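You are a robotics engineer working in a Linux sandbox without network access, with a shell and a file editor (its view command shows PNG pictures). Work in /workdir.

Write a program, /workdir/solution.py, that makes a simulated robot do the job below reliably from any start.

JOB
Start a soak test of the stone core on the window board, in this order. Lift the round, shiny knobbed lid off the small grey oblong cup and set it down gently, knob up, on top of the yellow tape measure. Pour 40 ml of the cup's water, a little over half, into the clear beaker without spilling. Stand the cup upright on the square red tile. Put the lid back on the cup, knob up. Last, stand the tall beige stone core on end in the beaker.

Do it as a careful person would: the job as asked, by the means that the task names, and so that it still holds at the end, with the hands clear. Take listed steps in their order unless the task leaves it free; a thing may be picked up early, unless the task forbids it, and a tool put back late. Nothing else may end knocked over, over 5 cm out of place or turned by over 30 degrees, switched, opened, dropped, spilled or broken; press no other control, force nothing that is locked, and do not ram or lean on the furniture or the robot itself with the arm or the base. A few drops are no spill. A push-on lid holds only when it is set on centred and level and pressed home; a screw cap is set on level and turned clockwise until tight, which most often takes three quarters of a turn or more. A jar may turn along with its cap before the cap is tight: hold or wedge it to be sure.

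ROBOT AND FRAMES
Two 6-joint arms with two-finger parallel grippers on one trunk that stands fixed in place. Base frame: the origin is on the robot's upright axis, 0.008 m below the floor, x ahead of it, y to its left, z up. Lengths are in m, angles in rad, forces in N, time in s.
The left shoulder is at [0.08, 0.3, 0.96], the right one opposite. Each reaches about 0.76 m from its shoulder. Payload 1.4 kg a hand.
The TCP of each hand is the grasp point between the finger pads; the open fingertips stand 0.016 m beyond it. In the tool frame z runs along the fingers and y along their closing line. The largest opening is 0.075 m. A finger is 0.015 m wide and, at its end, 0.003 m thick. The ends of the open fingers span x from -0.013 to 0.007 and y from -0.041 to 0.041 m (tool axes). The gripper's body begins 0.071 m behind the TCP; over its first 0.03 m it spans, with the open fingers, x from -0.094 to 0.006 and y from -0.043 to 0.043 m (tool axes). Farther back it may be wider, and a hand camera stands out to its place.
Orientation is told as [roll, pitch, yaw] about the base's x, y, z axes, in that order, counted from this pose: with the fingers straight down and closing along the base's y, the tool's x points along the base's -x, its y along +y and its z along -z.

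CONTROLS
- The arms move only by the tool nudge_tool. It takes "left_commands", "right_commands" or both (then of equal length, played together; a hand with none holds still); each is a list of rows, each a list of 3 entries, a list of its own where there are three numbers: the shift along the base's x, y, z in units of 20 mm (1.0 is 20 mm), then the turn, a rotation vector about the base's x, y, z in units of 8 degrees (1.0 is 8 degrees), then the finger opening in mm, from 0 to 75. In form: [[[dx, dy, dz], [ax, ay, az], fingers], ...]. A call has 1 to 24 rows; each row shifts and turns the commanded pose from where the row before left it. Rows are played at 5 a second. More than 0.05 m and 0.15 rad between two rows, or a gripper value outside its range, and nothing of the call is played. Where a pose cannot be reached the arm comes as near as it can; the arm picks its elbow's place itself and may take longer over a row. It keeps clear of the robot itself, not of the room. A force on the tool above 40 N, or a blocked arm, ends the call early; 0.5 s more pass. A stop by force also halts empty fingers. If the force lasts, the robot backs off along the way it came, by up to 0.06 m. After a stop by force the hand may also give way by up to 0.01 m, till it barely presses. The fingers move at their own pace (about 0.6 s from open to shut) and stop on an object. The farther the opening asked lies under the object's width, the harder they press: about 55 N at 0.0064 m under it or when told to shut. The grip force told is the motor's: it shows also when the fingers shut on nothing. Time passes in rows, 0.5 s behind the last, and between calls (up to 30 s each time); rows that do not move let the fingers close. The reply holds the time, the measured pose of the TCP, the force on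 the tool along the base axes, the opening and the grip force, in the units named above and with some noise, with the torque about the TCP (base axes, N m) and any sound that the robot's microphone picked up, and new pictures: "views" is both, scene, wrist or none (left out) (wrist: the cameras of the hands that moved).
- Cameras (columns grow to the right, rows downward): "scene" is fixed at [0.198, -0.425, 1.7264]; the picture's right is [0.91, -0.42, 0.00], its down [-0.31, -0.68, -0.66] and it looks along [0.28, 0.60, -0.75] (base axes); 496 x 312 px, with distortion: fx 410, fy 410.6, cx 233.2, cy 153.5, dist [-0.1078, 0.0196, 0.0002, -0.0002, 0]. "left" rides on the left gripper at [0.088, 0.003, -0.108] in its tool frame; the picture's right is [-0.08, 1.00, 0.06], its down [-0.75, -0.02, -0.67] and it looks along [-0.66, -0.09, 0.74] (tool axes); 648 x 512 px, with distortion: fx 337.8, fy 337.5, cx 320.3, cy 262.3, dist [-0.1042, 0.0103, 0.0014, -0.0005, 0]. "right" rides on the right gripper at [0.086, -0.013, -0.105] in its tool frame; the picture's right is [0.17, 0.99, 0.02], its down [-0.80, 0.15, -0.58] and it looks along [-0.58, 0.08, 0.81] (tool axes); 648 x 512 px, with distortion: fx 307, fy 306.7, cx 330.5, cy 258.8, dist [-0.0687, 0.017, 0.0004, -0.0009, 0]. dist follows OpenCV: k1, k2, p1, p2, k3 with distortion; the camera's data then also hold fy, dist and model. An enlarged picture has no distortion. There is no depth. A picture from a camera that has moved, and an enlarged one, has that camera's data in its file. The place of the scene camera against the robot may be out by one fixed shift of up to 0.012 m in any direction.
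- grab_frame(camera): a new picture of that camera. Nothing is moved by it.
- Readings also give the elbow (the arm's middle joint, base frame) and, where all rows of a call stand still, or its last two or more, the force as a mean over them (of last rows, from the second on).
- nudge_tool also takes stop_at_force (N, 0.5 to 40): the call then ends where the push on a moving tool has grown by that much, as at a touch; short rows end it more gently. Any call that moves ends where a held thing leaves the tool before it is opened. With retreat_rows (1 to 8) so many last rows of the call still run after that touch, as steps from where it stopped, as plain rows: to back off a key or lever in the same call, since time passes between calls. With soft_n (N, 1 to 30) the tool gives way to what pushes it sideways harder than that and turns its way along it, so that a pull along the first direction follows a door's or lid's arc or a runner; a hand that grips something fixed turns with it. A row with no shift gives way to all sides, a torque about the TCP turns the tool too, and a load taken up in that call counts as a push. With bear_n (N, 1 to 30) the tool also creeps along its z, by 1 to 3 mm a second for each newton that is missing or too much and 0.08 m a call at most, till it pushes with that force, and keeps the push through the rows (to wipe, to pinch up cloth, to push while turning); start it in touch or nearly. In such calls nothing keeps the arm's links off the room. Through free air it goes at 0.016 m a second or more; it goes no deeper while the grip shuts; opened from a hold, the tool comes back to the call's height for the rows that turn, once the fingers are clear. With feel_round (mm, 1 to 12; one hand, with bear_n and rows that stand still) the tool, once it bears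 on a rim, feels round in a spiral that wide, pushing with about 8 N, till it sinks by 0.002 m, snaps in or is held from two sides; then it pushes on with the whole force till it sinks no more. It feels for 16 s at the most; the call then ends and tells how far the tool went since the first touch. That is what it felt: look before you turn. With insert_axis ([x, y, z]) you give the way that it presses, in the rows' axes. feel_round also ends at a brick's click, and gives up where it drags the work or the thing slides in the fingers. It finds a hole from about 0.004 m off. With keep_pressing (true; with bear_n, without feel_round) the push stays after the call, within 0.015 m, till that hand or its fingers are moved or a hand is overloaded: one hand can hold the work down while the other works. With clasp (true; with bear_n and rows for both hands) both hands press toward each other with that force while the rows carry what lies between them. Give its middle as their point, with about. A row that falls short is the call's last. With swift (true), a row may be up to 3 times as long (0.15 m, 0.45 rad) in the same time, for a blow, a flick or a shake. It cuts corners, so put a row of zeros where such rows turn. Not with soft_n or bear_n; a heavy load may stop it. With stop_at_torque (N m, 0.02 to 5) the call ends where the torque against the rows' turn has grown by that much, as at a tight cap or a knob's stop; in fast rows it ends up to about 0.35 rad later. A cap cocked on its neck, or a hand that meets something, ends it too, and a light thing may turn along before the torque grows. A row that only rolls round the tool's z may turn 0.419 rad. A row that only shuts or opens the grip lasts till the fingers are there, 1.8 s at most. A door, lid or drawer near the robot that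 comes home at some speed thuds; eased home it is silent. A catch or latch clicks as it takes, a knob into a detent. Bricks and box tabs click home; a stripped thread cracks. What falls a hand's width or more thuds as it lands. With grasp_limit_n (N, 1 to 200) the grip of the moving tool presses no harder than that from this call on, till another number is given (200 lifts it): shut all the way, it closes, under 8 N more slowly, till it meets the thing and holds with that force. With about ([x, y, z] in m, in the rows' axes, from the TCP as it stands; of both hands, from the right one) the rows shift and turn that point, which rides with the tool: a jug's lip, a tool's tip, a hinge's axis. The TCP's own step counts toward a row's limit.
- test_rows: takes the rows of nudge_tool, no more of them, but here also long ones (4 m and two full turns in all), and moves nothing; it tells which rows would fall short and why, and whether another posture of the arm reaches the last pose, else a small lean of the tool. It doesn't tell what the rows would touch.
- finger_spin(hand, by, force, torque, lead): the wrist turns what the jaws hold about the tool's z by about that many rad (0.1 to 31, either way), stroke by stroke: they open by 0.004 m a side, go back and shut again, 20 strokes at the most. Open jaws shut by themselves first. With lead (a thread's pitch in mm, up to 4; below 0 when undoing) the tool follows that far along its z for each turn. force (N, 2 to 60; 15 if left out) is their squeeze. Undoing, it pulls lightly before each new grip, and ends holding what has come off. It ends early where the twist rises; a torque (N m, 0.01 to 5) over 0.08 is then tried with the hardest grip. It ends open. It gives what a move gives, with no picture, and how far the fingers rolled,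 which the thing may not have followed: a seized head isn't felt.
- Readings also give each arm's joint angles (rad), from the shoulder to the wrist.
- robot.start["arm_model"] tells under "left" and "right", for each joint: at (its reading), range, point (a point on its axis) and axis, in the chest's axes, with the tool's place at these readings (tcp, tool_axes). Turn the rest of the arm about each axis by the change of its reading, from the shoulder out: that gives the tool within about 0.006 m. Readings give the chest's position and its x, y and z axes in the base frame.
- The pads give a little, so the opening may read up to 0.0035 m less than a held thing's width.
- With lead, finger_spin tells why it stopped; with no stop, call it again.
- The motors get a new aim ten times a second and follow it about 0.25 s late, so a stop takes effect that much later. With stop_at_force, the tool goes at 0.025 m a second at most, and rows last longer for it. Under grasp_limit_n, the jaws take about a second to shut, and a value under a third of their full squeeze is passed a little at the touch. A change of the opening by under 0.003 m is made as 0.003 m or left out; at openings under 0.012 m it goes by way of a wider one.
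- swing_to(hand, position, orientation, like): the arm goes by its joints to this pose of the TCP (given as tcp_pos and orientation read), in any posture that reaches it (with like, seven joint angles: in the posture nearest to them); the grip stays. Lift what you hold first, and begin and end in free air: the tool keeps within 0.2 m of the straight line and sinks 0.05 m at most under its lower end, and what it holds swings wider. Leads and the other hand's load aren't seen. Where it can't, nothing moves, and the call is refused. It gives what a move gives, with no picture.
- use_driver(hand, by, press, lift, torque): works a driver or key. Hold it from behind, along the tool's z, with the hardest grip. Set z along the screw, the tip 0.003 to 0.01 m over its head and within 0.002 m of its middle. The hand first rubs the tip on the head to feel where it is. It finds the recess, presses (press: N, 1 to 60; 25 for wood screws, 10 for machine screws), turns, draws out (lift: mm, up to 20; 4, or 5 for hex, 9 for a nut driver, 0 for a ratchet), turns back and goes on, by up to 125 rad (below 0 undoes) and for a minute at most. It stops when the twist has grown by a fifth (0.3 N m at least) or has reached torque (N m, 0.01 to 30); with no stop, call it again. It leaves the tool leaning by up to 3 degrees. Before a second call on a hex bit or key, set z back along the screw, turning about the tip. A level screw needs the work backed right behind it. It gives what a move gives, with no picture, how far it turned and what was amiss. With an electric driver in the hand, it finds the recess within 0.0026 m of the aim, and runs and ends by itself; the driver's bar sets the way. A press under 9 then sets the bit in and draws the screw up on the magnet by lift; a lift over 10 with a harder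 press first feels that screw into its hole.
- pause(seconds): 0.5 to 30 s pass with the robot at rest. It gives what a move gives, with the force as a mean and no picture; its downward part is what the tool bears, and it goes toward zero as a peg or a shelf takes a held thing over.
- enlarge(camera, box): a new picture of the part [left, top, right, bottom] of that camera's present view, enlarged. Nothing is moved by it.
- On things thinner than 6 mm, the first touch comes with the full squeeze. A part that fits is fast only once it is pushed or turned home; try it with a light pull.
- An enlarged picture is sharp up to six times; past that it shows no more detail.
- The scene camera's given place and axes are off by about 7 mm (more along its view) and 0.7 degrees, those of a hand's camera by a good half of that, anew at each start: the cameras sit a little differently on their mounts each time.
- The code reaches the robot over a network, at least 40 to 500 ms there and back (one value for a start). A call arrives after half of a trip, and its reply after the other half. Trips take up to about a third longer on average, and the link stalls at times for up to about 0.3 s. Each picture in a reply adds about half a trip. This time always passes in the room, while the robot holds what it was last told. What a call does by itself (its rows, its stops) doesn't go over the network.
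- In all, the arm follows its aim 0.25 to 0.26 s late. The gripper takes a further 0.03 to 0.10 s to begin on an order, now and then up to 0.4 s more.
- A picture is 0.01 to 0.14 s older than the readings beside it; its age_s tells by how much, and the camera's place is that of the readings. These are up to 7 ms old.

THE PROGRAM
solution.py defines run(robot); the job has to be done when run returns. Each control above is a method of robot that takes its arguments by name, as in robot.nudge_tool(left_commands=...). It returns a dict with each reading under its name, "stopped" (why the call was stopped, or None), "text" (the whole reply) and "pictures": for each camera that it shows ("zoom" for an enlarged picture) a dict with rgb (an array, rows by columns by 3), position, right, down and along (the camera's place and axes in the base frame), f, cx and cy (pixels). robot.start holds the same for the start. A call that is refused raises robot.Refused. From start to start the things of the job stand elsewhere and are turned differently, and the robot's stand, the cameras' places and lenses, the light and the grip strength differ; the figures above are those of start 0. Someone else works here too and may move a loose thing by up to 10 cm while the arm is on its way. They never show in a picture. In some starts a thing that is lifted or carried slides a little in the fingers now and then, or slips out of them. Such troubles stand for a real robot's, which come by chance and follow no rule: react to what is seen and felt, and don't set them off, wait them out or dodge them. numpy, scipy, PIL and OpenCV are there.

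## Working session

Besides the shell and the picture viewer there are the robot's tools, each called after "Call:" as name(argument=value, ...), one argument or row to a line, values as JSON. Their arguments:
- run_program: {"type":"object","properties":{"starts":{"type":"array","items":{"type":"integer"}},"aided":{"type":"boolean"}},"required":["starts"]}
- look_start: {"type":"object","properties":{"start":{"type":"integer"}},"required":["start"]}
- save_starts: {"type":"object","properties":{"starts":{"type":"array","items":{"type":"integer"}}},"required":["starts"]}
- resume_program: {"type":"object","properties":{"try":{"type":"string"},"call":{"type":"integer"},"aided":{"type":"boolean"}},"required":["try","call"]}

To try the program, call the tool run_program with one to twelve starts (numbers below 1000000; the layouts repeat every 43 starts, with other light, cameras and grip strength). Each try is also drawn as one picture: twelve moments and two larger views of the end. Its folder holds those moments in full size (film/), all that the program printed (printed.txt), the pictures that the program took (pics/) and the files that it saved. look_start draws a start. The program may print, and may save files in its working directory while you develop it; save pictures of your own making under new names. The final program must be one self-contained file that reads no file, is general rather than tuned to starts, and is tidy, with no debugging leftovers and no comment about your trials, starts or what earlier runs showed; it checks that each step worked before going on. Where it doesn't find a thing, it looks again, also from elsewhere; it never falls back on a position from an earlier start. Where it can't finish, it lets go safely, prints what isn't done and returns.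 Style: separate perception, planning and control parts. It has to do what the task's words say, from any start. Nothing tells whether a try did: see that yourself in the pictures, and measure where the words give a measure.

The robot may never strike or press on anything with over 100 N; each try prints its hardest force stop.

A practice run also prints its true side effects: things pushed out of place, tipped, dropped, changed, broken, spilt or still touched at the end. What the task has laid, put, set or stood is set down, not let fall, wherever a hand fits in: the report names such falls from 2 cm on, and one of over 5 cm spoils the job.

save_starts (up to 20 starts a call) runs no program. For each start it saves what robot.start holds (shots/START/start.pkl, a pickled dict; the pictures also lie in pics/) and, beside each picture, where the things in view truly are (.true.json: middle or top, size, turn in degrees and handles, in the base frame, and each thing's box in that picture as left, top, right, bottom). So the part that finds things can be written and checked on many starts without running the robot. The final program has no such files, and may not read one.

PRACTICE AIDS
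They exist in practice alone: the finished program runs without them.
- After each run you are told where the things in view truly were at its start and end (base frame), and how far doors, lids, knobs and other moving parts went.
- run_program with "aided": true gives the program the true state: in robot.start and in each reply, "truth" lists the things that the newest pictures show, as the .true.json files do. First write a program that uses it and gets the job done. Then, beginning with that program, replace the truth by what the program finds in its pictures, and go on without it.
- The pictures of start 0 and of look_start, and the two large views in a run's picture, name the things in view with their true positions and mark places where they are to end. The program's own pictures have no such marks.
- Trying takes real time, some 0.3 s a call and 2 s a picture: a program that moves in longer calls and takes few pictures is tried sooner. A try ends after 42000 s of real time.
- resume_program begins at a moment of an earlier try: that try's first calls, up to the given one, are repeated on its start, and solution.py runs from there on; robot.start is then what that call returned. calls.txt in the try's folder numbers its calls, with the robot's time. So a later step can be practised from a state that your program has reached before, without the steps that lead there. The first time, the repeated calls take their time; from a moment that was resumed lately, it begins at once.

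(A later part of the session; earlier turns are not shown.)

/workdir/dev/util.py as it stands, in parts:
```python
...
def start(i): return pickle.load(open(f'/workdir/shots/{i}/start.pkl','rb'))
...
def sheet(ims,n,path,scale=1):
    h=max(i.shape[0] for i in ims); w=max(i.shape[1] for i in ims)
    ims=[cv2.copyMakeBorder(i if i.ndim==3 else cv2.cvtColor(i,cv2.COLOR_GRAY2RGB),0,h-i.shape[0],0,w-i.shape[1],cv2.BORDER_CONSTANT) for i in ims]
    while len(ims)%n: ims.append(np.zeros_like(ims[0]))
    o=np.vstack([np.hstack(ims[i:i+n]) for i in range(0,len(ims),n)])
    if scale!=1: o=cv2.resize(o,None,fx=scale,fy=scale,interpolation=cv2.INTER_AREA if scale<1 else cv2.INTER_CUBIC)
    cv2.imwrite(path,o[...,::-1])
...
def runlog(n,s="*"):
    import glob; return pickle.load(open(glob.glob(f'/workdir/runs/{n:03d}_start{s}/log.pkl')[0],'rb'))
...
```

```bash
cd /workdir; mkdir -p src; cat > src/00_head.py <<'E'
"""Start a soak test: lid aside, 40 ml into the beaker, cup on the tile, lid back, core in.

The parts, in order: geometry, models of the robot and the things, perception, planning,
control, and the job itself. Lengths are in m, angles in rad, poses are 4 x 4 matrices.
"""
from dataclasses import dataclass, field
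from functools import cached_property, lru_cache
from itertools import combinations, product

import cv2
import numpy as np
from numpy.linalg import inv, norm
from scipy.optimize import brentq
from scipy.spatial import ConvexHull
from scipy.spatial.transform import Rotation

DEG = np.pi / 180
ML = 1e-6
DOSE = 40 * ML
UP = np.array([0.0, 0.0, 1.0])


class Trouble(Exception):
    """A step did not work."""
E
cat > src/10_geometry.py <<'E'
# ======================================================================================
# Geometry
# ======================================================================================

def turn(vector):
    """The rotation matrices of rotation vectors."""
    vector = np.asarray(vector, float)
    matrices = Rotation.from_rotvec(vector.reshape(-1, 3)).as_matrix()
    return matrices.reshape(vector.shape[:-1] + (3, 3))


def turn_of(matrix):
    """The rotation vectors of rotation matrices."""
    return Rotation.from_matrix(matrix).as_rotvec()


def about(axis, angle):
    """Rotations about the x (0), y (1) or z (2) axis."""
    angle = np.asarray(angle, float)
    i, j = (axis + 1) % 3, (axis + 2) % 3
    matrix = np.zeros(angle.shape + (3, 3))
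    matrix[..., axis, axis] = 1
    matrix[..., i, i] = matrix[..., j, j] = np.cos(angle)
    matrix[..., j, i] = np.sin(angle)
    matrix[..., i, j] = -matrix[..., j, i]
    return matrix


def pose(position=(0, 0, 0), rotation=np.eye(3)):
    """Poses from positions and rotations."""
    position = np.asarray(position, float)
    result = np.zeros(np.broadcast_shapes(position.shape[:-1], rotation.shape[:-2]) + (4, 4))
    result[..., :3, :3], result[..., :3, 3], result[..., 3, 3] = rotation, position, 1
    return result


def apply(frame, points):
    """Points of a frame (or of each of many frames) in the frame's parent."""
    points = np.asarray(points, float)
    if points.ndim == 1:
        return frame[..., :3, :3] @ points + frame[..., :3, 3]
    return points @ np.swapaxes(frame[..., :3, :3], -1, -2) + frame[..., None, :3, 3]


def shifted(frame, shift):
    """Poses moved along the parent's axes."""
    return pose(frame[..., :3, 3] + shift, frame[..., :3, :3])


def nudged(frame, step):
    """A pose shifted by step[:3] and turned on the spot by step[3:], in the parent's axes."""
    return pose(frame[:3, 3] + step[..., :3], turn(step[..., 3:]) @ frame[:3, :3])


def step_between(first, second):
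    """The step that nudges the first pose into the second."""
    return np.r_[second[:3, 3] - first[:3, 3], turn_of(second[:3, :3] @ first[:3, :3].T)]


def lean(frame):
    """The angle between a frame's z axis and the vertical."""
    return np.arccos(np.clip(frame[..., 2, 2], -1, 1))


def bearing(vector):
    """The compass angle of vectors in the level plane."""
    return np.arctan2(vector[..., 1], vector[..., 0])


def grid(*axes):
    """All combinations of the values, as one flat array for each argument."""
    return [values.ravel() for values in np.meshgrid(*axes, indexing="ij")]


def box(xs, ys, zs):
    """The corners of a box."""
    return np.array(list(product(xs, ys, zs)), float)


class Solid:
    """The convex hull of some points, as an obstacle to hands and to sight."""

    def __init__(self, points):
        planes = ConvexHull(points).equations
        planes = planes[np.unique(planes.round(3), axis=0, return_index=True)[1]]
        self.normals = planes[:, :3].astype(np.float32)
        self.offsets = planes[:, 3:].astype(np.float32)

    def _heights(self, points):
        return self.normals @ points.reshape(-1, 3).astype(np.float32).T + self.offsets

    def distance(self, points):
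        """How far points lie outside at least; negative inside."""
        return self._heights(points).max(0).reshape(points.shape[:-1])

    def hides(self, eye, points):
        """Whether the solid lies between the eye and each of the points."""
        near, far = self._heights(np.broadcast_to(eye, points.shape)), self._heights(points)
        crossing = near / np.where(near == far, 1e-9, near - far)
        enters = np.where(near >= far, crossing, 0).max(0, initial=0)
        leaves = np.where(near < far, crossing, 1).min(0, initial=1)
        return (enters < leaves).reshape(points.shape[:-1])
E
cat > src/20_robot.py <<'E'
# ======================================================================================
# Model of the robot
# ======================================================================================

JOINTS = [0, 1, 3, 4, 5, 6]
FINGERS_DOWN = np.diag([-1.0, 1.0, -1.0])
WIDE_OPEN = 0.075

# One finger in the tool frame, with y counted outward from its pad.
FINGER = np.array([
    [0.005, 0, 0.017], [0.005, 0.004, 0.017], [-0.010, 0, 0.017], [-0.010, 0.004, 0.017],
    [0.006, 0, -0.071], [0.006, 0.025, -0.071], [0.006, 0.025, -0.052],
    [-0.075, 0, -0.071], [-0.075, 0.025, -0.071]])
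PALM = box((-0.094, 0.006), (-0.047, 0.047), (-0.102, -0.071))
MOTOR = box((-0.074, -0.014), (-0.03, 0.03), (-0.16, -0.1))
CAMERA_SIZE = 0.02
# The edges of a finger that the hand's camera sees, as chains of points.
FINGER_EDGES = FINGER_EDGES_HERE


def aimed(pitch, heading, roll=0.0):
    """Tool rotations: the fingers swung up from straight down toward a heading, and rolled."""
    return about(2, heading) @ about(1, -np.asarray(pitch)) @ FINGERS_DOWN @ about(2, roll)


def both_fingers(points, opening):
    """Points of one finger, on each of the two fingers."""
    return [(np.asarray(points) + [0, opening / 2, 0]) * [1, side, 1] for side in (1, -1)]


@lru_cache(16)
def hand_solids(opening):
    """The hand's parts in the tool frame."""
    return [Solid(part) for part in both_fingers(FINGER, opening) + [PALM, MOTOR]]


@dataclass
class Posture:
    """What an arm's motors tell at one moment."""
    tool: np.ndarray
    joints: np.ndarray
    opening: float = WIDE_OPEN
    load: float = 0.0
    slack: np.ndarray = field(default_factory=lambda: np.zeros(6))


class Linkage:
    """The kinematics of one arm. Joint angles are counted alike for both arms."""

    MASSES = np.array([1.4, 1.0, 0.85, 0.6])

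    def __init__(self, start, side):
        model = start["arm_model"][side]
        mirror = -1 if side == "left" else 1
        self.signs = np.array([mirror, 1, 1, 1, mirror, mirror])
        self.limits = np.sort([self.angles(end) for end in np.transpose(model["range"])], axis=0)
        foot, shoulder, elbow, wrist, swivel, roll = np.array(model["point"])[JOINTS]
        axes, tcp = np.array(model["tool_axes"]), np.array(model["tcp"])
        self.base = np.r_[foot[:2], shoulder[2]] + start["chest position"]
        self.offset = norm((shoulder - foot)[:2])
        self.upper, self.fore = norm(elbow - shoulder), norm(wrist - elbow)
        self.straight = model["at"][3] - np.arccos(
            (elbow - shoulder) @ (wrist - elbow) / self.upper / self.fore)
        self.neck = norm(np.cross(swivel - wrist, model["axis"][5]))
        self.swivel = np.array([axes[0] @ (roll - tcp), 0, axes[2] @ (swivel - tcp)])

    def angles(self, readings):
        """Joint angles from the robot's readings of them."""
        return self.signs * (np.asarray(readings)[JOINTS] - [0, 0, 0, 0, np.pi / 2, 0])

    def forward(self, joints):
        """The tool's pose, the places of shoulder, elbow, wrist and swivel, the joints' axes."""
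        q = np.moveaxis(joints, -1, 0)
        yaw = about(2, q[0])
        neck = yaw @ about(1, q[1] + q[2] + q[3])
        tool = neck @ about(0, q[4]) @ about(2, q[5])
        shoulder = self.base + self.offset * yaw[..., 0]
        elbow = shoulder + self.upper * (yaw @ about(1, q[1]))[..., 2]
        wrist = elbow + self.fore * (yaw @ about(1, q[1] + q[2] - self.straight))[..., 2]
        swivel = wrist + self.neck * neck[..., 2]
        axes = [yaw[..., 2], yaw[..., 1], yaw[..., 1], yaw[..., 1], neck[..., 0], tool[..., 2]]
        return (pose(swivel - tool @ self.swivel, tool),
                np.stack([shoulder, elbow, wrist, swivel], -2), np.stack(axes, -2))

    def inverse(self, tool):
        """Joint angles for tool poses, and the angle left to the nearest limit or full stretch."""
        swivel = apply(tool, self.swivel) - self.base
        yaw = bearing(swivel)
        local = about(2, -yaw) @ tool[..., :3, :3]
        neck = np.arctan2(local[..., 0, 2], local[..., 2, 2]) % (2 * np.pi)
        out = norm(swivel[..., :2], axis=-1) - self.offset - self.neck * np.sin(neck)
        up = swivel[..., 2] - self.neck * np.cos(neck)
        cosine = (out**2 + up**2 - self.upper**2 - self.fore**2) / (2 * self.upper * self.fore)
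        bend = np.arccos(np.clip(cosine, -1, 1))
        shoulder = np.arctan2(out, up) - np.arctan2(
            self.fore * np.sin(bend), self.upper + self.fore * np.cos(bend))
        elbow = bend + self.straight
        joints = np.stack([yaw, shoulder, elbow, neck - shoulder - elbow,
                           -np.arcsin(np.clip(local[..., 1, 2], -1, 1)),
                           np.arctan2(local[..., 1, 0], local[..., 1, 1])], -1)
        spare = np.minimum(joints - self.limits[0], self.limits[1] - joints)
        spare[..., 4] -= 0.2
        return joints, np.minimum(spare.min(-1), (bend - 0.3) / 2 - np.maximum(cosine - 1, 0))

    def torques(self, joints, load):
        """The torque of gravity on each joint, with a load (kg) in the hand."""
        tool, (shoulder, elbow, wrist, swivel), axes = self.forward(joints)
        centres = np.array([(shoulder + elbow) / 2, (elbow + wrist) / 2, swivel,
                            apply(tool, PALM.mean(0)), tool[:3, 3]])
        weights = -9.81 * np.outer(np.r_[self.MASSES, load], UP)
        pivots = [(self.base, 0), (shoulder, 0), (elbow, 1), (wrist, 2), (swivel, 3), (swivel, 3)]
        return np.array([np.cross(centres[first:] - pivot, weights[first:]).sum(0) @ axis
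                         for (pivot, first), axis in zip(pivots, axes)])


class ArmErrors:
    """How an arm and its camera truly stand against their readings.

    The values: six joint offsets, the give of the arm's and of the wrist's joints under
    torque, and the step that corrects the camera's place in the tool frame.
    """

    SPREAD = np.array([0.012, 0.008, 0.008, 0.05, 0.05, 0.05, 0.0002, 0.002]
                      + [0.0004] * 3 + [0.005] * 3)
    BACKLASH = np.array([0.0028, 0, 0, 0, 0, 0.0015])

    def __init__(self, linkage):
        self.linkage = linkage
        self.expected = np.r_[np.zeros(6), 0.0008, 0.005, np.zeros(6)]
        self.values = self.expected.copy()

    def true_tool(self, posture):
        """Where the tool truly is."""
        give = np.repeat(self.values[6:8], 3) * self.linkage.torques(posture.joints, posture.load)
        error = self.values[:6] + give + self.BACKLASH * posture.slack
        read, true = self.linkage.forward(posture.joints + np.outer([0, 1], error))[0]
        return true @ inv(read) @ posture.tool

    def reading_for(self, tool, load):
        """What the motors read when the tool truly has this pose."""
        reading = tool
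        for _ in range(3):
            posture = Posture(reading, self.linkage.inverse(reading)[0], load=load)
            reading = reading @ inv(self.true_tool(posture)) @ tool
        return reading

    def true_mount(self, mount):
        """The camera's true pose in the tool frame."""
        return nudged(np.eye(4), self.values[8:]) @ mount

    def true_camera(self, given, posture):
        """The camera's true pose in the base frame."""
        return self.true_tool(posture) @ self.true_mount(inv(posture.tool) @ given)


class SceneErrors:
    """How the fixed camera truly stands against its data."""

    SPREAD = np.array([0.012] * 3 + [0.012] * 3)

    def __init__(self):
        self.expected = np.zeros(6)
        self.values = np.zeros(6)

    def true_camera(self, given, _posture):
        """The camera's true pose in the base frame."""
        return nudged(given, self.values)
E
cat > src/30_views.py <<'E'
# ======================================================================================
# Perception: pictures, and fitting outlines to their edges
# ======================================================================================

class Lens:
    """A camera's projection."""

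    def __init__(self, picture):
        self.focal = np.array([picture["f"], picture.get("fy", picture["f"])], float)
        self.centre = np.array([picture["cx"], picture["cy"]], float) - PIXEL_SHIFT
        self.bend = [float(k) for k in picture.get("dist", np.zeros(4))[:4]]
        self.size = np.array(picture["rgb"].shape[1::-1])

    def _distort(self, flat):
        k1, k2, p1, p2 = self.bend
        x, y = flat[..., 0], flat[..., 1]
        r = x * x + y * y
        gain = 1 + r * (k1 + k2 * r)
        return np.stack([x * gain + 2 * p1 * x * y + p2 * (r + 2 * x * x),
                         y * gain + p1 * (r + 2 * y * y) + 2 * p2 * x * y], -1)

    def pixels(self, points):
        """Pixels of points in the camera's frame; what lies behind falls outside the picture."""
        depth = np.maximum(points[..., 2], 0.5 * np.hypot(points[..., 0], points[..., 1]) + 1e-9)
        flat = self._distort(points[..., :2] / depth[..., None])
        return np.where((depth > points[..., 2])[..., None], -1e3, flat * self.focal + self.centre)

    def rays(self, pixels):
        """The lines of sight through pixels, in the camera's frame."""
        flat = seen = (pixels - self.centre) / self.focal
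        for _ in range(10 if any(self.bend) else 0):
            flat = np.clip(flat + seen - self._distort(flat), -2, 2)
        return np.concatenate([flat, np.ones_like(flat[..., :1])], -1)

    def frames(self, pixels, border=3):
        """Whether pixels lie in the picture."""
        return ((pixels >= border) & (pixels < self.size - border)).all(-1)


class View:
    """A picture, with what is known of its camera and of what stood in its way."""

    def __init__(self, picture, errors, posture=None, screens=()):
        self.rgb = picture["rgb"]
        self.lens = Lens(picture)
        axes = np.column_stack([picture["right"], picture["down"], picture["along"]])
        self.given = pose(picture["position"], Rotation.from_matrix(axes).as_matrix())
        self.errors, self.posture, self.screens = errors, posture, list(screens)
        self.place()

    def place(self):
        """Work out the camera's true pose from the errors known by now."""
        self.pose = self.errors.true_camera(self.given, self.posture)

    @property
    def eye(self):
        return self.pose[:3, 3]

    @property
    def tool(self):
        return self.errors.true_tool(self.posture)

    def tones(self, blur):
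        """The picture's blurred logarithm, in which contrasts don't depend on the light."""
        return cv2.GaussianBlur(np.log(self.rgb.astype(np.float32) + 20), (0, 0), blur)

    def project(self, points):
        return self.lens.pixels((points - self.eye) @ self.pose[:3, :3])

    def cast(self, rays, height):
        """Where lines of sight meet a level plane."""
        rays = rays @ self.pose[:3, :3].T
        return self.eye + rays * ((self.eye[2] - height) / np.maximum(-rays[..., 2:], 1e-3))

    def sees(self, points, screens=()):
        """Whether points show in the picture, hidden neither by the robot nor by the screens."""
        seen = self.lens.frames(self.project(points))
        for solid in [*self.screens, *screens]:
            seen[seen] = ~solid.hides(self.eye, points[seen])
        if self.posture:
            into_tool = inv(self.tool)
            for solid in hand_solids(round(self.posture.opening, 3)):
                seen[seen] = ~solid.hides(apply(into_tool, self.eye),
                                          apply(into_tool, points[seen]))
        return seen


def sample(image, pixels):
    """An image's values at a two-dimensional array of pixels."""
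    return cv2.remap(image, pixels.astype(np.float32), None, cv2.INTER_LINEAR,
                     borderMode=cv2.BORDER_REPLICATE)


class EdgeProbe:
    """The picture's edges that lie across an expected outline, near each of its points."""

    STEP = 0.5

    def __init__(self, view, tones, points, tangents, reach):
        self.view, self.points = view, points
        self.pixels = view.project(points)
        along = view.project(points + 1e-4 * tangents) - self.pixels
        along /= norm(along, axis=1, keepdims=True) + 1e-12
        self.normals = along[:, ::-1] * [1, -1]
        offsets = np.arange(-reach - 1, reach + 1.01, self.STEP)
        spots = self.pixels[:, None] + offsets[:, None] * self.normals[:, None]
        left, middle, right = (sample(tones, spots + shift * along[:, None])
                               for shift in (-1.5, 0, 1.5))
        across = norm(np.gradient((left + middle + right) / 3, self.STEP, axis=1), axis=2)
        askew = norm(right - left, axis=2) / 3
        before, here, after = across[:, :-2], across[:, 1:-1], across[:, 2:]
        peak = (here > before) & (here >= after)
        fine = 0.5 * (after - before) / np.maximum(2 * here - before - after, 1e-9)
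        self.offsets = offsets[1:-1] + self.STEP * np.where(peak, fine, 0)
        self.weights = peak * here**2 / (here**2 + 0.03**2 + (3 * askew[:, 1:-1])**2)

    def nearest(self, expected, width):
        """For each point, the offset of the edges near the expected one, and their weight."""
        weights = self.weights * np.exp(-0.5 * ((self.offsets - expected[:, None]) / width)**2)
        total = weights.sum(1)
        return (weights * self.offsets).sum(1) / (total + 1e-9), total

    def slopes(self, centre, freedoms):
        """How far each point moves across the outline (pixels) with each freedom."""
        moves = freedoms[:, None, :3] + np.cross(freedoms[:, None, 3:], self.points - centre)
        moved = self.view.project(self.points + 1e-3 * moves) - self.pixels
        return (moved * self.normals).sum(-1).T / 1e-3


@dataclass
class Fit:
    """A fitted pose, how well edges bear it out (0 to 1), and the share of it that showed."""
    pose: np.ndarray
    support: float = 0.0
    shown: float = 0.0


def fit_outline(outline, frame, views, freedoms, screens=(), reach=0.006):
    """Move a frame until its outline lies on the edges in the views.

    outline(eye) gives points and tangents in the frame. Each row of freedoms is a step that the
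    frame may take, as long as it is likely to be. reach is how far off the frame may be.
    """
    fit, taken = Fit(frame), np.zeros(len(freedoms))
    tones = [view.tones(0.7) for view in views]
    for scale in (1.0, 0.5, 0.2):
        probes, widths, shown = [], [], []
        for view, tone in zip(views, tones):
            points, tangents = outline(apply(inv(frame), view.eye))
            points, tangents = apply(frame, points), tangents @ frame[:3, :3].T
            seen = (view.lens.frames(view.project(points)) if screens is None
                    else view.sees(points, screens))
            if seen.sum() >= 10:
                width = max(scale * reach * view.lens.focal[0] / norm(frame[:3, 3] - view.eye), 2)
                probes.append(EdgeProbe(view, tone, points[seen], tangents[seen], 1.5 * width))
                widths.append(0.6 * width)
                shown.append(seen.mean())
        if not probes:
            return fit
        slopes = [probe.slopes(frame[:3, 3], freedoms) for probe in probes]
        step = np.zeros(len(freedoms))
        for narrow in (1, 1, 1, 0.8, 0.6, 0.5, 0.4, 0.4):
            matrix, vector = np.eye(len(freedoms)), -taken
            for probe, slope, width in zip(probes, slopes, widths):
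                offsets, weights = probe.nearest(slope @ step, max(narrow * width, 0.8))
                weights = weights / (weights + 0.3)
                matrix = matrix + slope.T @ (slope * weights[:, None])
                vector = vector + slope.T @ (offsets * weights)
            step = np.linalg.solve(matrix, vector)
        frame, taken = nudged(frame, step @ freedoms), taken + step
        support = np.concatenate([probe.nearest(slope @ step, max(0.5 * width, 1))[1]
                                  for probe, slope, width in zip(probes, slopes, widths)])
        fit = Fit(frame, float(np.minimum(support, 1).mean()), float(max(shown)))
    return fit
E
cat > dev/build.py <<'E'
import glob,sys
def build(extra=()):
    return '\n\n'.join(open(f).read().rstrip('\n')+'\n' for f in sorted(glob.glob('/workdir/src/*.py'))+list(extra))
if __name__=='__main__':
    open('/workdir/dev/sol.py','w').write(build())
    open('/workdir/solution.py','w').write(build(sys.argv[1:]))
E
sed -i 's/FINGER_EDGES_HERE/[]\nPIXEL_SHIFT = 0.0/' src/20_robot.py; python3 dev/build.py
cat > tmp/fing.py <<'E'
import sys; sys.path.insert(0,'/workdir/dev')
from util import *; from sol import *
np.set_printoptions(precision=1,suppress=True,linewidth=200)
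# pixel convention: compare a zoom with its parent picture
log=runlog(3); z=[r['pictures']['zoom'] for r in log if 'zoom' in r['pictures']]; p=[r['pictures']['left'] for r in log if 'left' in r['pictures']][-1]; ps=log[0]['pictures']['scene']
log4=runlog(4)
for a,b in [(p,z[0]),(log4[3]['pictures']['right'],log4[4]['pictures']['zoom']),(log4[11]['pictures']['right'],log4[12]['pictures']['zoom']),(log4[29]['pictures']['right'],log4[30]['pictures']['zoom'])]:
    A,B=Lens(a),Lens(b); uv=np.stack(np.meshgrid(*[np.arange(n) for n in B.size]),-1)
    w=sample(a['rgb'].mean(2).astype(np.float32),A.pixels(B.rays(uv))); k=b['f']/a['f']; zz=cv2.GaussianBlur(b['rgb'].mean(2).astype(np.float32),(0,0),.7*k)
    hp=lambda i:i-cv2.GaussianBlur(i,(0,0),3*k)
    _,M=cv2.findTransformECC(hp(zz),hp(w),np.eye(2,3,dtype=np.float32),cv2.MOTION_AFFINE); print('zoom %.2f'%k,((M@[324,256,1]-[324,256])/k).round(2).tolist(),M[:,:2].round(4).tolist())
E
python3 tmp/fing.py
```

```text
zoom 1.89 [-0.32, -0.19] [[0.9997000098228455, 0.00019999999494757503], [0.0003000000142492354, 1.0002000331878662]]
zoom 2.89 [-0.3, -0.22] [[1.000499963760376, -0.00039999998989515007], [0.0003000000142492354, 1.0003000497817993]]
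zoom 4.14 [-0.43, -0.2] [[1.0013999938964844, 0.0], [-0.002400000113993883, 1.0013999938964844]]
zoom 3.80 [-0.31, -0.26] [[1.000499963760376, -0.0007999999797903001], [0.0005000000237487257, 0.9998999834060669]]
```

```bash
cd /workdir; sed -i '/^PIXEL_SHIFT/d' src/20_robot.py; sed -i 's/PIXEL_SHIFT/0.5/' src/30_views.py
cat >> src/30_views.py <<'E'


def chain_outline(chains, spacing=0.0015):
    """Points and tangents along chains of straight edges."""
    points, tangents = [], []
    for chain in chains:
        for begin, end in zip(chain, chain[1:]):
            count = int(np.ceil(norm(end - begin) / spacing))
            points.append(begin + np.outer((np.arange(count) + 0.5) / count, end - begin))
            tangents.append(np.tile((end - begin) / norm(end - begin), (count, 1)))
    return np.vstack(points), np.vstack(tangents)
E
python3 dev/build.py
cat >> dev/util.py <<'E'
def posture_of(r,side,link,load=0):
    import sol
    from scipy.spatial.transform import Rotation
    T=sol.pose(r[side+'_tcp_pos'],Rotation.from_euler('xyz',r[side+'_orientation']).as_matrix()@sol.FINGERS_DOWN)
    q=link.angles(r[side+'_joint angles']); P=sol.Posture(T,q,r[side+'_opening'],load)
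    if 'cmd' in r and r['cmd'][0]==side: P.slack=np.tanh((q-link.inverse(sol.pose(*r['cmd'][1:]))[0])/.004)
    return P
def dots(v,X,im=None,col=(0,255,0),k=1):
    if im is None: im=cv2.resize(v.rgb,None,fx=k,fy=k,interpolation=cv2.INTER_CUBIC)
    for u in v.project(X):
        x,y=np.round((u+.5)*k-.5).astype(int)
        if 0<=x<im.shape[1] and 0<=y<im.shape[0]: im[y,x]=col
    return im
E
cat > tmp/fing.py <<'E'
import sys; sys.path.insert(0,'/workdir/dev')
from util import *; from sol import *
np.set_printoptions(precision=1,suppress=True,linewidth=200)
G=[]
d=start(0); L=Linkage(d,'left'); P=posture_of(d,'left',L); print(L.forward(P.joints)[0][:3,3]*1000,P.tool[:3,3]*1000,(L.inverse(P.tool)[0]-P.joints)*1000,L.limits,L.base*1000,L.upper,L.fore,L.neck,L.straight)
R_=Linkage(d,'right'); P=posture_of(d,'right',R_); print((R_.inverse(P.tool)[0]-P.joints)*1000)
E=ArmErrors(L); G.append([View(r['pictures']['left'],E,posture_of(r,'left',L)) for r in [runlog(3)[i] for i in(4,6,8)]+[runlog(4)[i] for i in (6,14,15,17,27)]])
for i in list(range(33))+[43,44,50,54,86]:
    d=start(i)
    for s in['left','right']:
        L=Linkage(d,s); G.append([View(d['pictures'][s],ArmErrors(L),posture_of(d,s,L))])
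V=np.array([[.004,.0008,.017],[.004,.0035,.017],[.0035,.0092,-.011],[.005,.0225,-.050],[-.012,0,.005],[-.055,0,-.045]])
chains=lambda V,o:both_fingers(V[:4],o)+both_fingers(V[4:],o)
F=np.diag([.004]*3+[.004]*3); D=[np.eye(4) for g in G]
for it in range(5):
    H=np.eye(18)/.002**2; g_=np.zeros(18); S=[]
    for k,g in enumerate(G):
        v=g[0]; f=fit_outline(lambda e:chain_outline(chains(V,v.posture.opening)),v.tool,[v],F,None,.009); D[k]=inv(v.tool)@f.pose; S.append(f.support)
        for v in g:
            T=v.tool@D[k]; p,t=chain_outline(chains(V,v.posture.opening)); pr=EdgeProbe(v,v.tones(.7),apply(T,p),t@T[:3,:3].T,4); o,w=pr.nearest(np.zeros(len(p)),1.5); w=np.minimum(w,1)*(1 if k==0 else .02)
            J=[]
            for e in np.eye(18):
                p2,_=chain_outline(chains(V+1e-8*e.reshape(6,3),v.posture.opening)); J.append(((v.project(apply(T,p2))-pr.pixels)*pr.normals).sum(1)/1e-8)
            J=np.array(J).T; H+=J.T@(J*w[:,None]); g_+=J.T@(w*o)
            if k==0 and it==4: print(v.posture.opening,'rms %.2f'%np.sqrt((w*o*o).sum()/w.sum()))
    V=V+np.linalg.solve(H,g_).reshape(6,3); X=np.array([step_between(np.eye(4),x) for x in D]); m=np.median(X,0); m[1]=0; m[3]=m[5]=0; V=apply(nudged(np.eye(4),m),V)
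    print('mean',X.mean(0)*1000,'med',np.median(X,0)*1000,'sd',X.std(0)*1000,'support',np.round(np.percentile(S,[0,10,50,100]),2).tolist(),X[0]*1000)
print((V).round(4).tolist()); print(np.sort(norm(X[:,:3],axis=1))*1000)
ims=[]
for k in list(np.argsort(S)[:3])+[0]:
    v=G[k][-1]; ims.append(dots(v,apply(v.tool@D[k],chain_outline(chains(V,v.posture.opening))[0]),k=2)[360:800,250:1100])
sheet(ims,2,'tmp/a.png')
E
python3 tmp/fing.py
```

```text
[305.1 298.5 887.5] [304.9 299.  887.6] [ 1.8 -0.3 -0.1  1.   0.2  1.8] [[-3.  -1.5  0.  -1.5 -1.5 -2.1]
 [ 2.6  2.1  3.1  1.5  1.5  2.1]] [ 60.  299.9 959.9] 0.2639709453708874 0.2522301726598148 0.07392912753445963 0.240139285106856
[ 1.3  0.5 -0.7  1.8  0.4  1.3]
mean [ -0.3  -0.   -0.3  -0.8 -13.7   0.4] med [ -0.2  -0.   -0.3  -0.2 -13.9   0.3] sd [3.8 2.2 6.  5.5 4.6 3.5] support [0.35, 0.57, 0.65, 0.77] [-16.3   0.5  28.4  -0.7   0.9  -0.3]
mean [-0.3 -0.   0.1 -0.  -5.2 -0.2] med [-0.3 -0.1 -0.  -0.5 -5.4 -0.4] sd [3.8 2.3 5.8 3.9 3.8 1.7] support [0.43, 0.62, 0.7, 0.82] [-16.2   0.7  28.1  -2.7   2.3   0.3]
mean [ 0.  -0.  -0.1  0.2 -2.4 -0.4] med [-0.1 -0.2 -0.2 -0.3 -2.6 -0.2] sd [3.9 2.2 5.9 3.6 3.7 2. ] support [0.47, 0.63, 0.72, 0.85] [-15.9   0.8  27.6  -3.7   1.9   0.6]
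mean [ 0.1 -0.  -0.1  0.3 -1.3 -0.5] med [-0.  -0.2 -0.2 -0.  -1.6 -0.4] sd [3.9 2.2 5.8 3.8 3.8 2.5] support [0.48, 0.64, 0.72, 0.86] [-15.7   0.9  27.4  -4.8   1.4   1.2]
0.075 rms 0.56
0.075 rms 0.89
0.075 rms 0.48
0.05 rms 1.09
0.0194 rms 0.94
0.0194 rms 0.82
0.0503 rms 1.10
0.0597 rms 1.24
mean [ 0.1 -0.  -0.1  0.1 -0.8 -0.4] med [ 0.1 -0.2 -0.1 -0.1 -1.  -0.4] sd [3.8 2.3 5.7 4.3 4.1 2.8] support [0.45, 0.63, 0.71, 0.86] [-15.6   1.   27.5  -5.8   0.2   1.9]
[[0.0039, 0.001, 0.0169], [0.005, 0.0027, 0.0146], [0.0048, 0.0086, -0.0147], [0.0091, 0.0195, -0.0514], [-0.012, -0.0012, 0.0037], [-0.0464, -0.0017, -0.0528]]
[ 1.   1.3  1.5  1.5  1.7  1.8  1.8  2.2  2.2  2.6  2.8  2.9  3.   3.2  3.2  3.3  3.4  3.4  3.4  3.5  3.6  3.6  3.6  3.7  3.9  4.   4.1  4.2  4.3  4.4  4.4  4.5  4.6  4.7  4.8  4.9  4.9  5.   5.1
  5.1  5.2  5.3  5.3  5.3  5.5  5.5  5.6  5.7  5.7  5.8  5.8  6.2  6.3  6.3  6.5  6.6  6.7  6.9  7.   7.   7.1  7.3  7.6  7.8  7.8  8.2  8.6  8.7  9.2  9.2  9.5  9.8 10.1 14.1 14.5 19.6 31.6]
```

View /workdir/tmp/a.png

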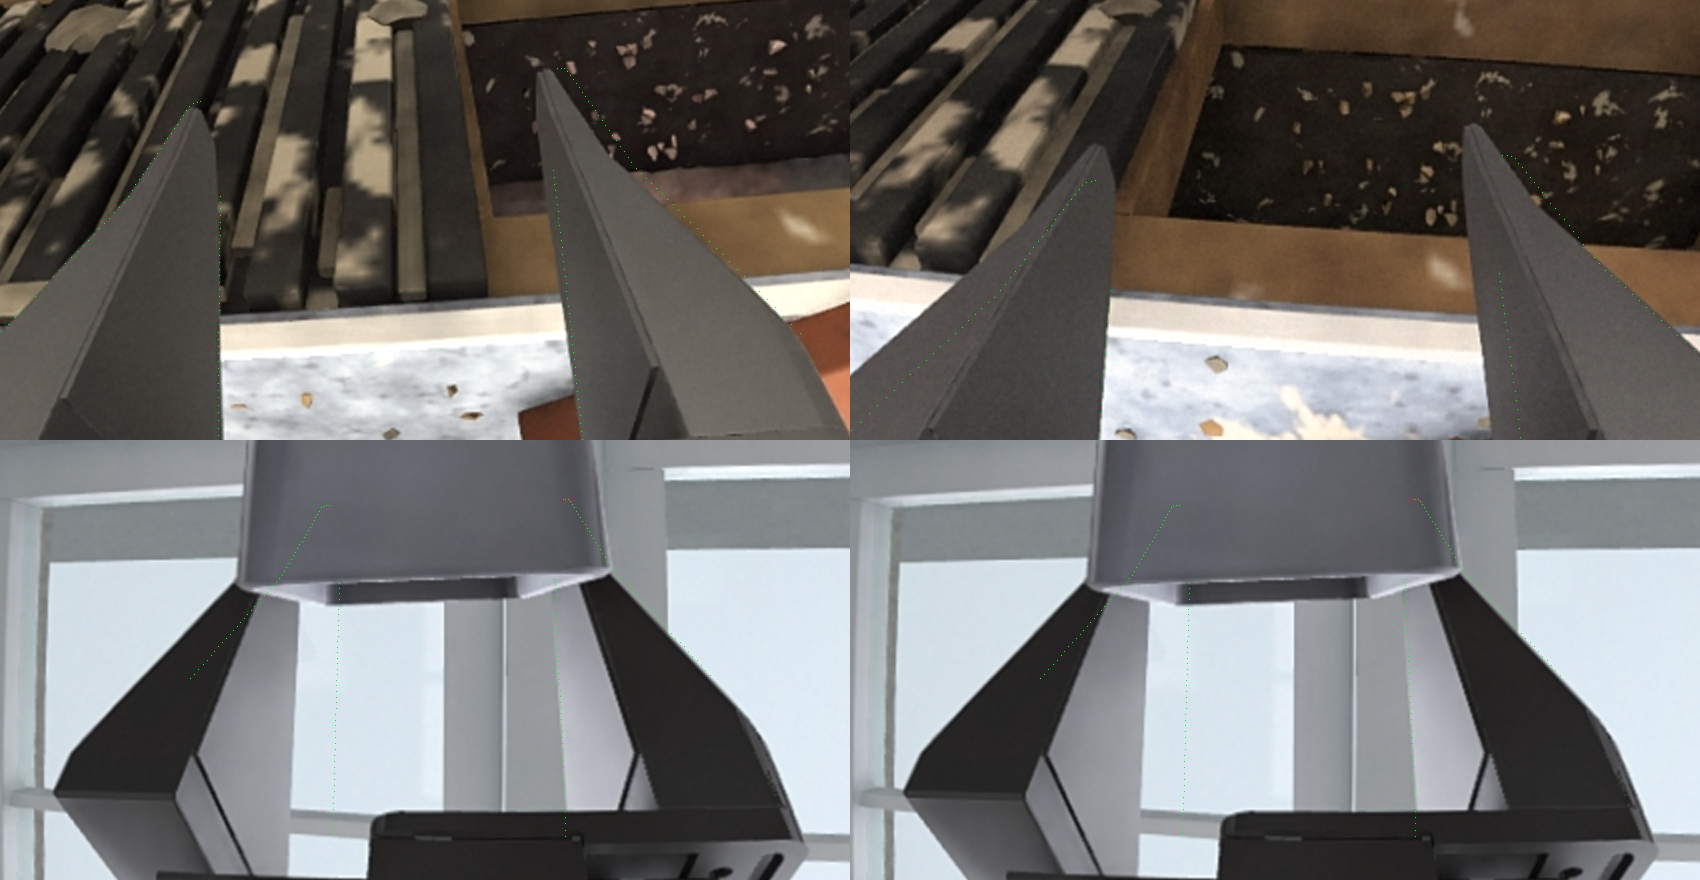

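```bash
cd /workdir; python3 - <<'E'
import re
p='src/30_views.py'; s=open(p).read()
a=s.index('    def place(self):'); b=s.index('    def tones(')
s=s[:a]+'''    def place(self):
        """Work out the true poses of the camera and its tool from the errors known by now."""
        self.pose = self.errors.true_camera(self.given, self.posture)
        self.tool = self.errors.true_tool(self.posture) if self.posture else None

    def in_tool(self):
        """The same view, told in the frame of the tool that carries the camera."""
        view = copy(self)
        view.pose, view.tool, view.screens = inv(self.tool) @ self.pose, np.eye(4), []
        return view

    @property
    def eye(self):
        return self.pose[:3, 3]

    def scale(self, point):
        """Pixels to the metre at a point."""
        return self.lens.focal[0] / norm(point - self.eye)

'''+s[b:]
s=s.replace('''    def project(self, points):
''','''    def grain(self, blur):
        """The direction of the edges at each pixel, as a vector of doubled angle, at most 1 long."""
        tones = self.tones(blur)
        x, y = (cv2.Scharr(tones, -1, 1 - k, k, scale=blur / 32) for k in (0, 1))
        xx, yy, xy = (cv2.transform(a * b, np.ones((1, 3))) for a, b in ((x, x), (y, y), (x, y)))
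        grain = np.dstack([xx - yy, 2 * xy]) / (xx + yy + 0.02**2)[..., None]
        return cv2.GaussianBlur(grain, (0, 0), blur)

    def normals(self, points, tangents):
        """The directions in the picture that lie across edges."""
        along = self.project(points + 1e-4 * tangents) - self.project(points)
        return along[..., ::-1] * [1, -1] / (norm(along, axis=-1, keepdims=True) + 1e-12)

    def project(self, points):
''')
s=s.replace('''        along = view.project(points + 1e-4 * tangents) - self.pixels
        along /= norm(along, axis=1, keepdims=True) + 1e-12
        self.normals = along[:, ::-1] * [1, -1]
''','''        self.normals = view.normals(points, tangents)
        along = self.normals[:, ::-1] * [1, -1]
''')
a=s.index('def fit_outline'); b=s.index('def chain_outline')
s=s[:a]+'''def agreement(grain, pixels, normals):
    """How well the picture's edges at the pixels lie across the normals, from -1 to 1."""
    found, x, y = sample(grain, pixels), normals[..., 0], normals[..., 1]
    return found[..., 0] * (x * x - y * y) + found[..., 1] * 2 * x * y


class OutlineFitter:
    """Moves a frame until its outline lies on the edges in some views.

    outline(eye) gives points and tangents in the frame. Each row of freedoms is a step that the
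    frame may take, as long as it is likely to be. Screens hide parts of it; None hides nothing.
    """

    def __init__(self, outline, views, freedoms, screens=()):
        self.outline, self.views, self.freedoms, self.screens = outline, views, freedoms, screens

    def fit(self, frame, search=True):
        """The best pose near the given one."""
        return self._refine(self._search(frame) if search else frame)

    def _sightings(self, frame):
        for view in self.views:
            points, tangents = self.outline(apply(inv(frame), view.eye))
            points, tangents = apply(frame, points), tangents @ frame[:3, :3].T
            seen = (view.lens.frames(view.project(points)) if self.screens is None
                    else view.sees(points, self.screens))
            if seen.sum() >= 10:
                yield view, points[seen], tangents[seen], seen.mean()

    def _search(self, frame):
        """Try many poses, widely at first and then around the best."""
        random, best = np.random.default_rng(0), np.zeros(len(self.freedoms))
        reach = norm(self.freedoms[:, :3], axis=1).max()
        for spread in (1.0, 0.3):
            tries = best + spread * random.standard_normal((800, len(best)))
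            moves = nudged(frame, tries @ self.freedoms) @ inv(frame)
            scores = -0.2 * (tries**2).sum(1)
            for view, points, tangents, _ in self._sightings(frame):
                points, tangents = points[::2], tangents[::2]
                grain = view.grain(max(0.8, spread * reach * view.scale(frame[:3, 3]) / 7))
                scores += agreement(grain, view.project(apply(moves, points)),
                                    view.normals(points, tangents)).sum(1)
            best = tries[scores.argmax()]
        return nudged(frame, best @ self.freedoms)

    def _refine(self, frame):
        """Draw each point of the outline to the edges next to it, by least squares."""
        fit, taken = Fit(frame), np.zeros(len(self.freedoms))
        tones = {view: view.tones(0.7) for view in self.views}
        for widths in ((2.5, 2.5, 2, 2, 1.5), (1.5, 1.2, 1, 1, 1)):
            sightings = list(self._sightings(frame))
            if not sightings:
                return fit
            probes = [EdgeProbe(view, tones[view], points, tangents, 6)
                      for view, points, tangents, _ in sightings]
            slopes = [probe.slopes(frame[:3, 3], self.freedoms) for probe in probes]
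            step = np.zeros(len(taken))
            for width in widths:
                matrix, vector, support = np.eye(len(taken)), -taken, []
                for probe, slope in zip(probes, slopes):
                    offsets, weights = probe.nearest(slope @ step, width)
                    support.append(np.minimum(weights, 1))
                    weights = weights / (weights + 0.3)
                    matrix = matrix + slope.T @ (slope * weights[:, None])
                    vector = vector + slope.T @ (offsets * weights)
                step = np.linalg.solve(matrix, vector)
            frame, taken = nudged(frame, step @ self.freedoms), taken + step
            fit = Fit(frame, np.concatenate(support).mean(), max(s[3] for s in sightings))
        return fit


'''+s[b:]
open(p,'w').write(s)
p='src/00_head.py'; s=open(p).read(); s=s.replace('from dataclasses','from copy import copy\nfrom dataclasses'); open(p,'w').write(s)
p='tmp/fing.py'; s=open(p).read()
s=s.replace('fit_outline(lambda e:chain_outline(chains(V,v.posture.opening)),v.tool,[v],F,None,.009)','OutlineFitter(lambda e:chain_outline(chains(V,v.posture.opening)),[v],F,None).fit(v.tool)')
s=s.replace("V=np.array([[.004,.0008,.017],[.004,.0035,.017],[.0035,.0092,-.011],[.005,.0225,-.050],[-.012,0,.005],[-.055,0,-.045]])","V=np.array([[.004,.0008,.017],[.004,.0035,.017],[.0035,.0092,-.011],[.005,.0225,-.050],[-.016,0,.005],[-.055,0,-.045]])")
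open(p,'w').write(s)
E
python3 dev/build.py; time python3 tmp/fing.py | tail -15
```

```text
mean [ 0.2 -0.2 -0.   0.1 -1.8 -0.7] med [ 0.  -0.1  0.1 -0.1 -1.8  0.3] sd [3.3 2.6 4.5 3.5 3.4 3.9] support [0.61, 0.69, 0.75, 0.88] [-1.9 -4.   6.5  0.3 -4.7  2.8]
mean [ 0.2 -0.2 -0.2  0.2 -0.8 -0.5] med [ 0.1 -0.   0.   0.  -1.  -0.4] sd [3.4 2.6 4.5 3.4 3.4 3. ] support [0.62, 0.7, 0.77, 0.89] [-1.9 -4.   6.2  0.9 -4.   3.1]
mean [ 0.2 -0.2 -0.4  0.2 -0.7 -0.4] med [ 0.1 -0.1 -0.1  0.6 -0.7 -0.3] sd [3.4 2.5 4.6 3.5 3.4 2.9] support [0.62, 0.71, 0.77, 0.89] [-1.9 -4.   5.9  1.5 -3.6  3.6]
0.075 rms 0.23
0.075 rms 0.53
0.075 rms 0.41
0.05 rms 0.44
0.0194 rms 0.28
0.0194 rms 0.65
0.0503 rms 0.31
0.0597 rms 0.29
mean [ 0.2 -0.2 -0.5  0.2 -0.8 -0.3] med [ 0.1 -0.1 -0.2  0.3 -0.8 -0.3] sd [3.4 2.5 4.6 3.6 3.4 3. ] support [0.63, 0.71, 0.77, 0.88] [-1.9 -4.   5.8  1.5 -3.7  3.6]
[[0.0051, 0.0009, 0.015], [0.0045, 0.0029, 0.0163], [0.0049, 0.0075, -0.0115], [0.0053, 0.0237, -0.0518], [-0.0182, 0.0002, 0.0043], [-0.0609, 0.0031, -0.0426]]
[ 0.9  1.2  1.3  1.5  1.9  1.9  2.4  2.4  2.5  2.8  2.8  2.9  3.2  3.2  3.3  3.6  3.6  3.7  3.7  3.8  3.8  3.8  3.9  3.9  3.9  3.9  4.1  4.1  4.2  4.5  4.7  4.7  4.9  4.9  5.   5.1  5.1  5.2  5.2
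  5.2  5.2  5.2  5.4  5.4  5.6  5.7  6.   6.   6.1  6.1  6.3  6.4  6.5  6.6  6.9  6.9  7.1  7.2  7.3  7.4  7.4  7.6  7.9  7.9  8.4  9.   9.1  9.2  9.3  9.5  9.9 10.1 10.2 10.3 10.6 13.2 14.7]
real	0m19.435s
user	0m15.711s
sys	0m3.803s
```

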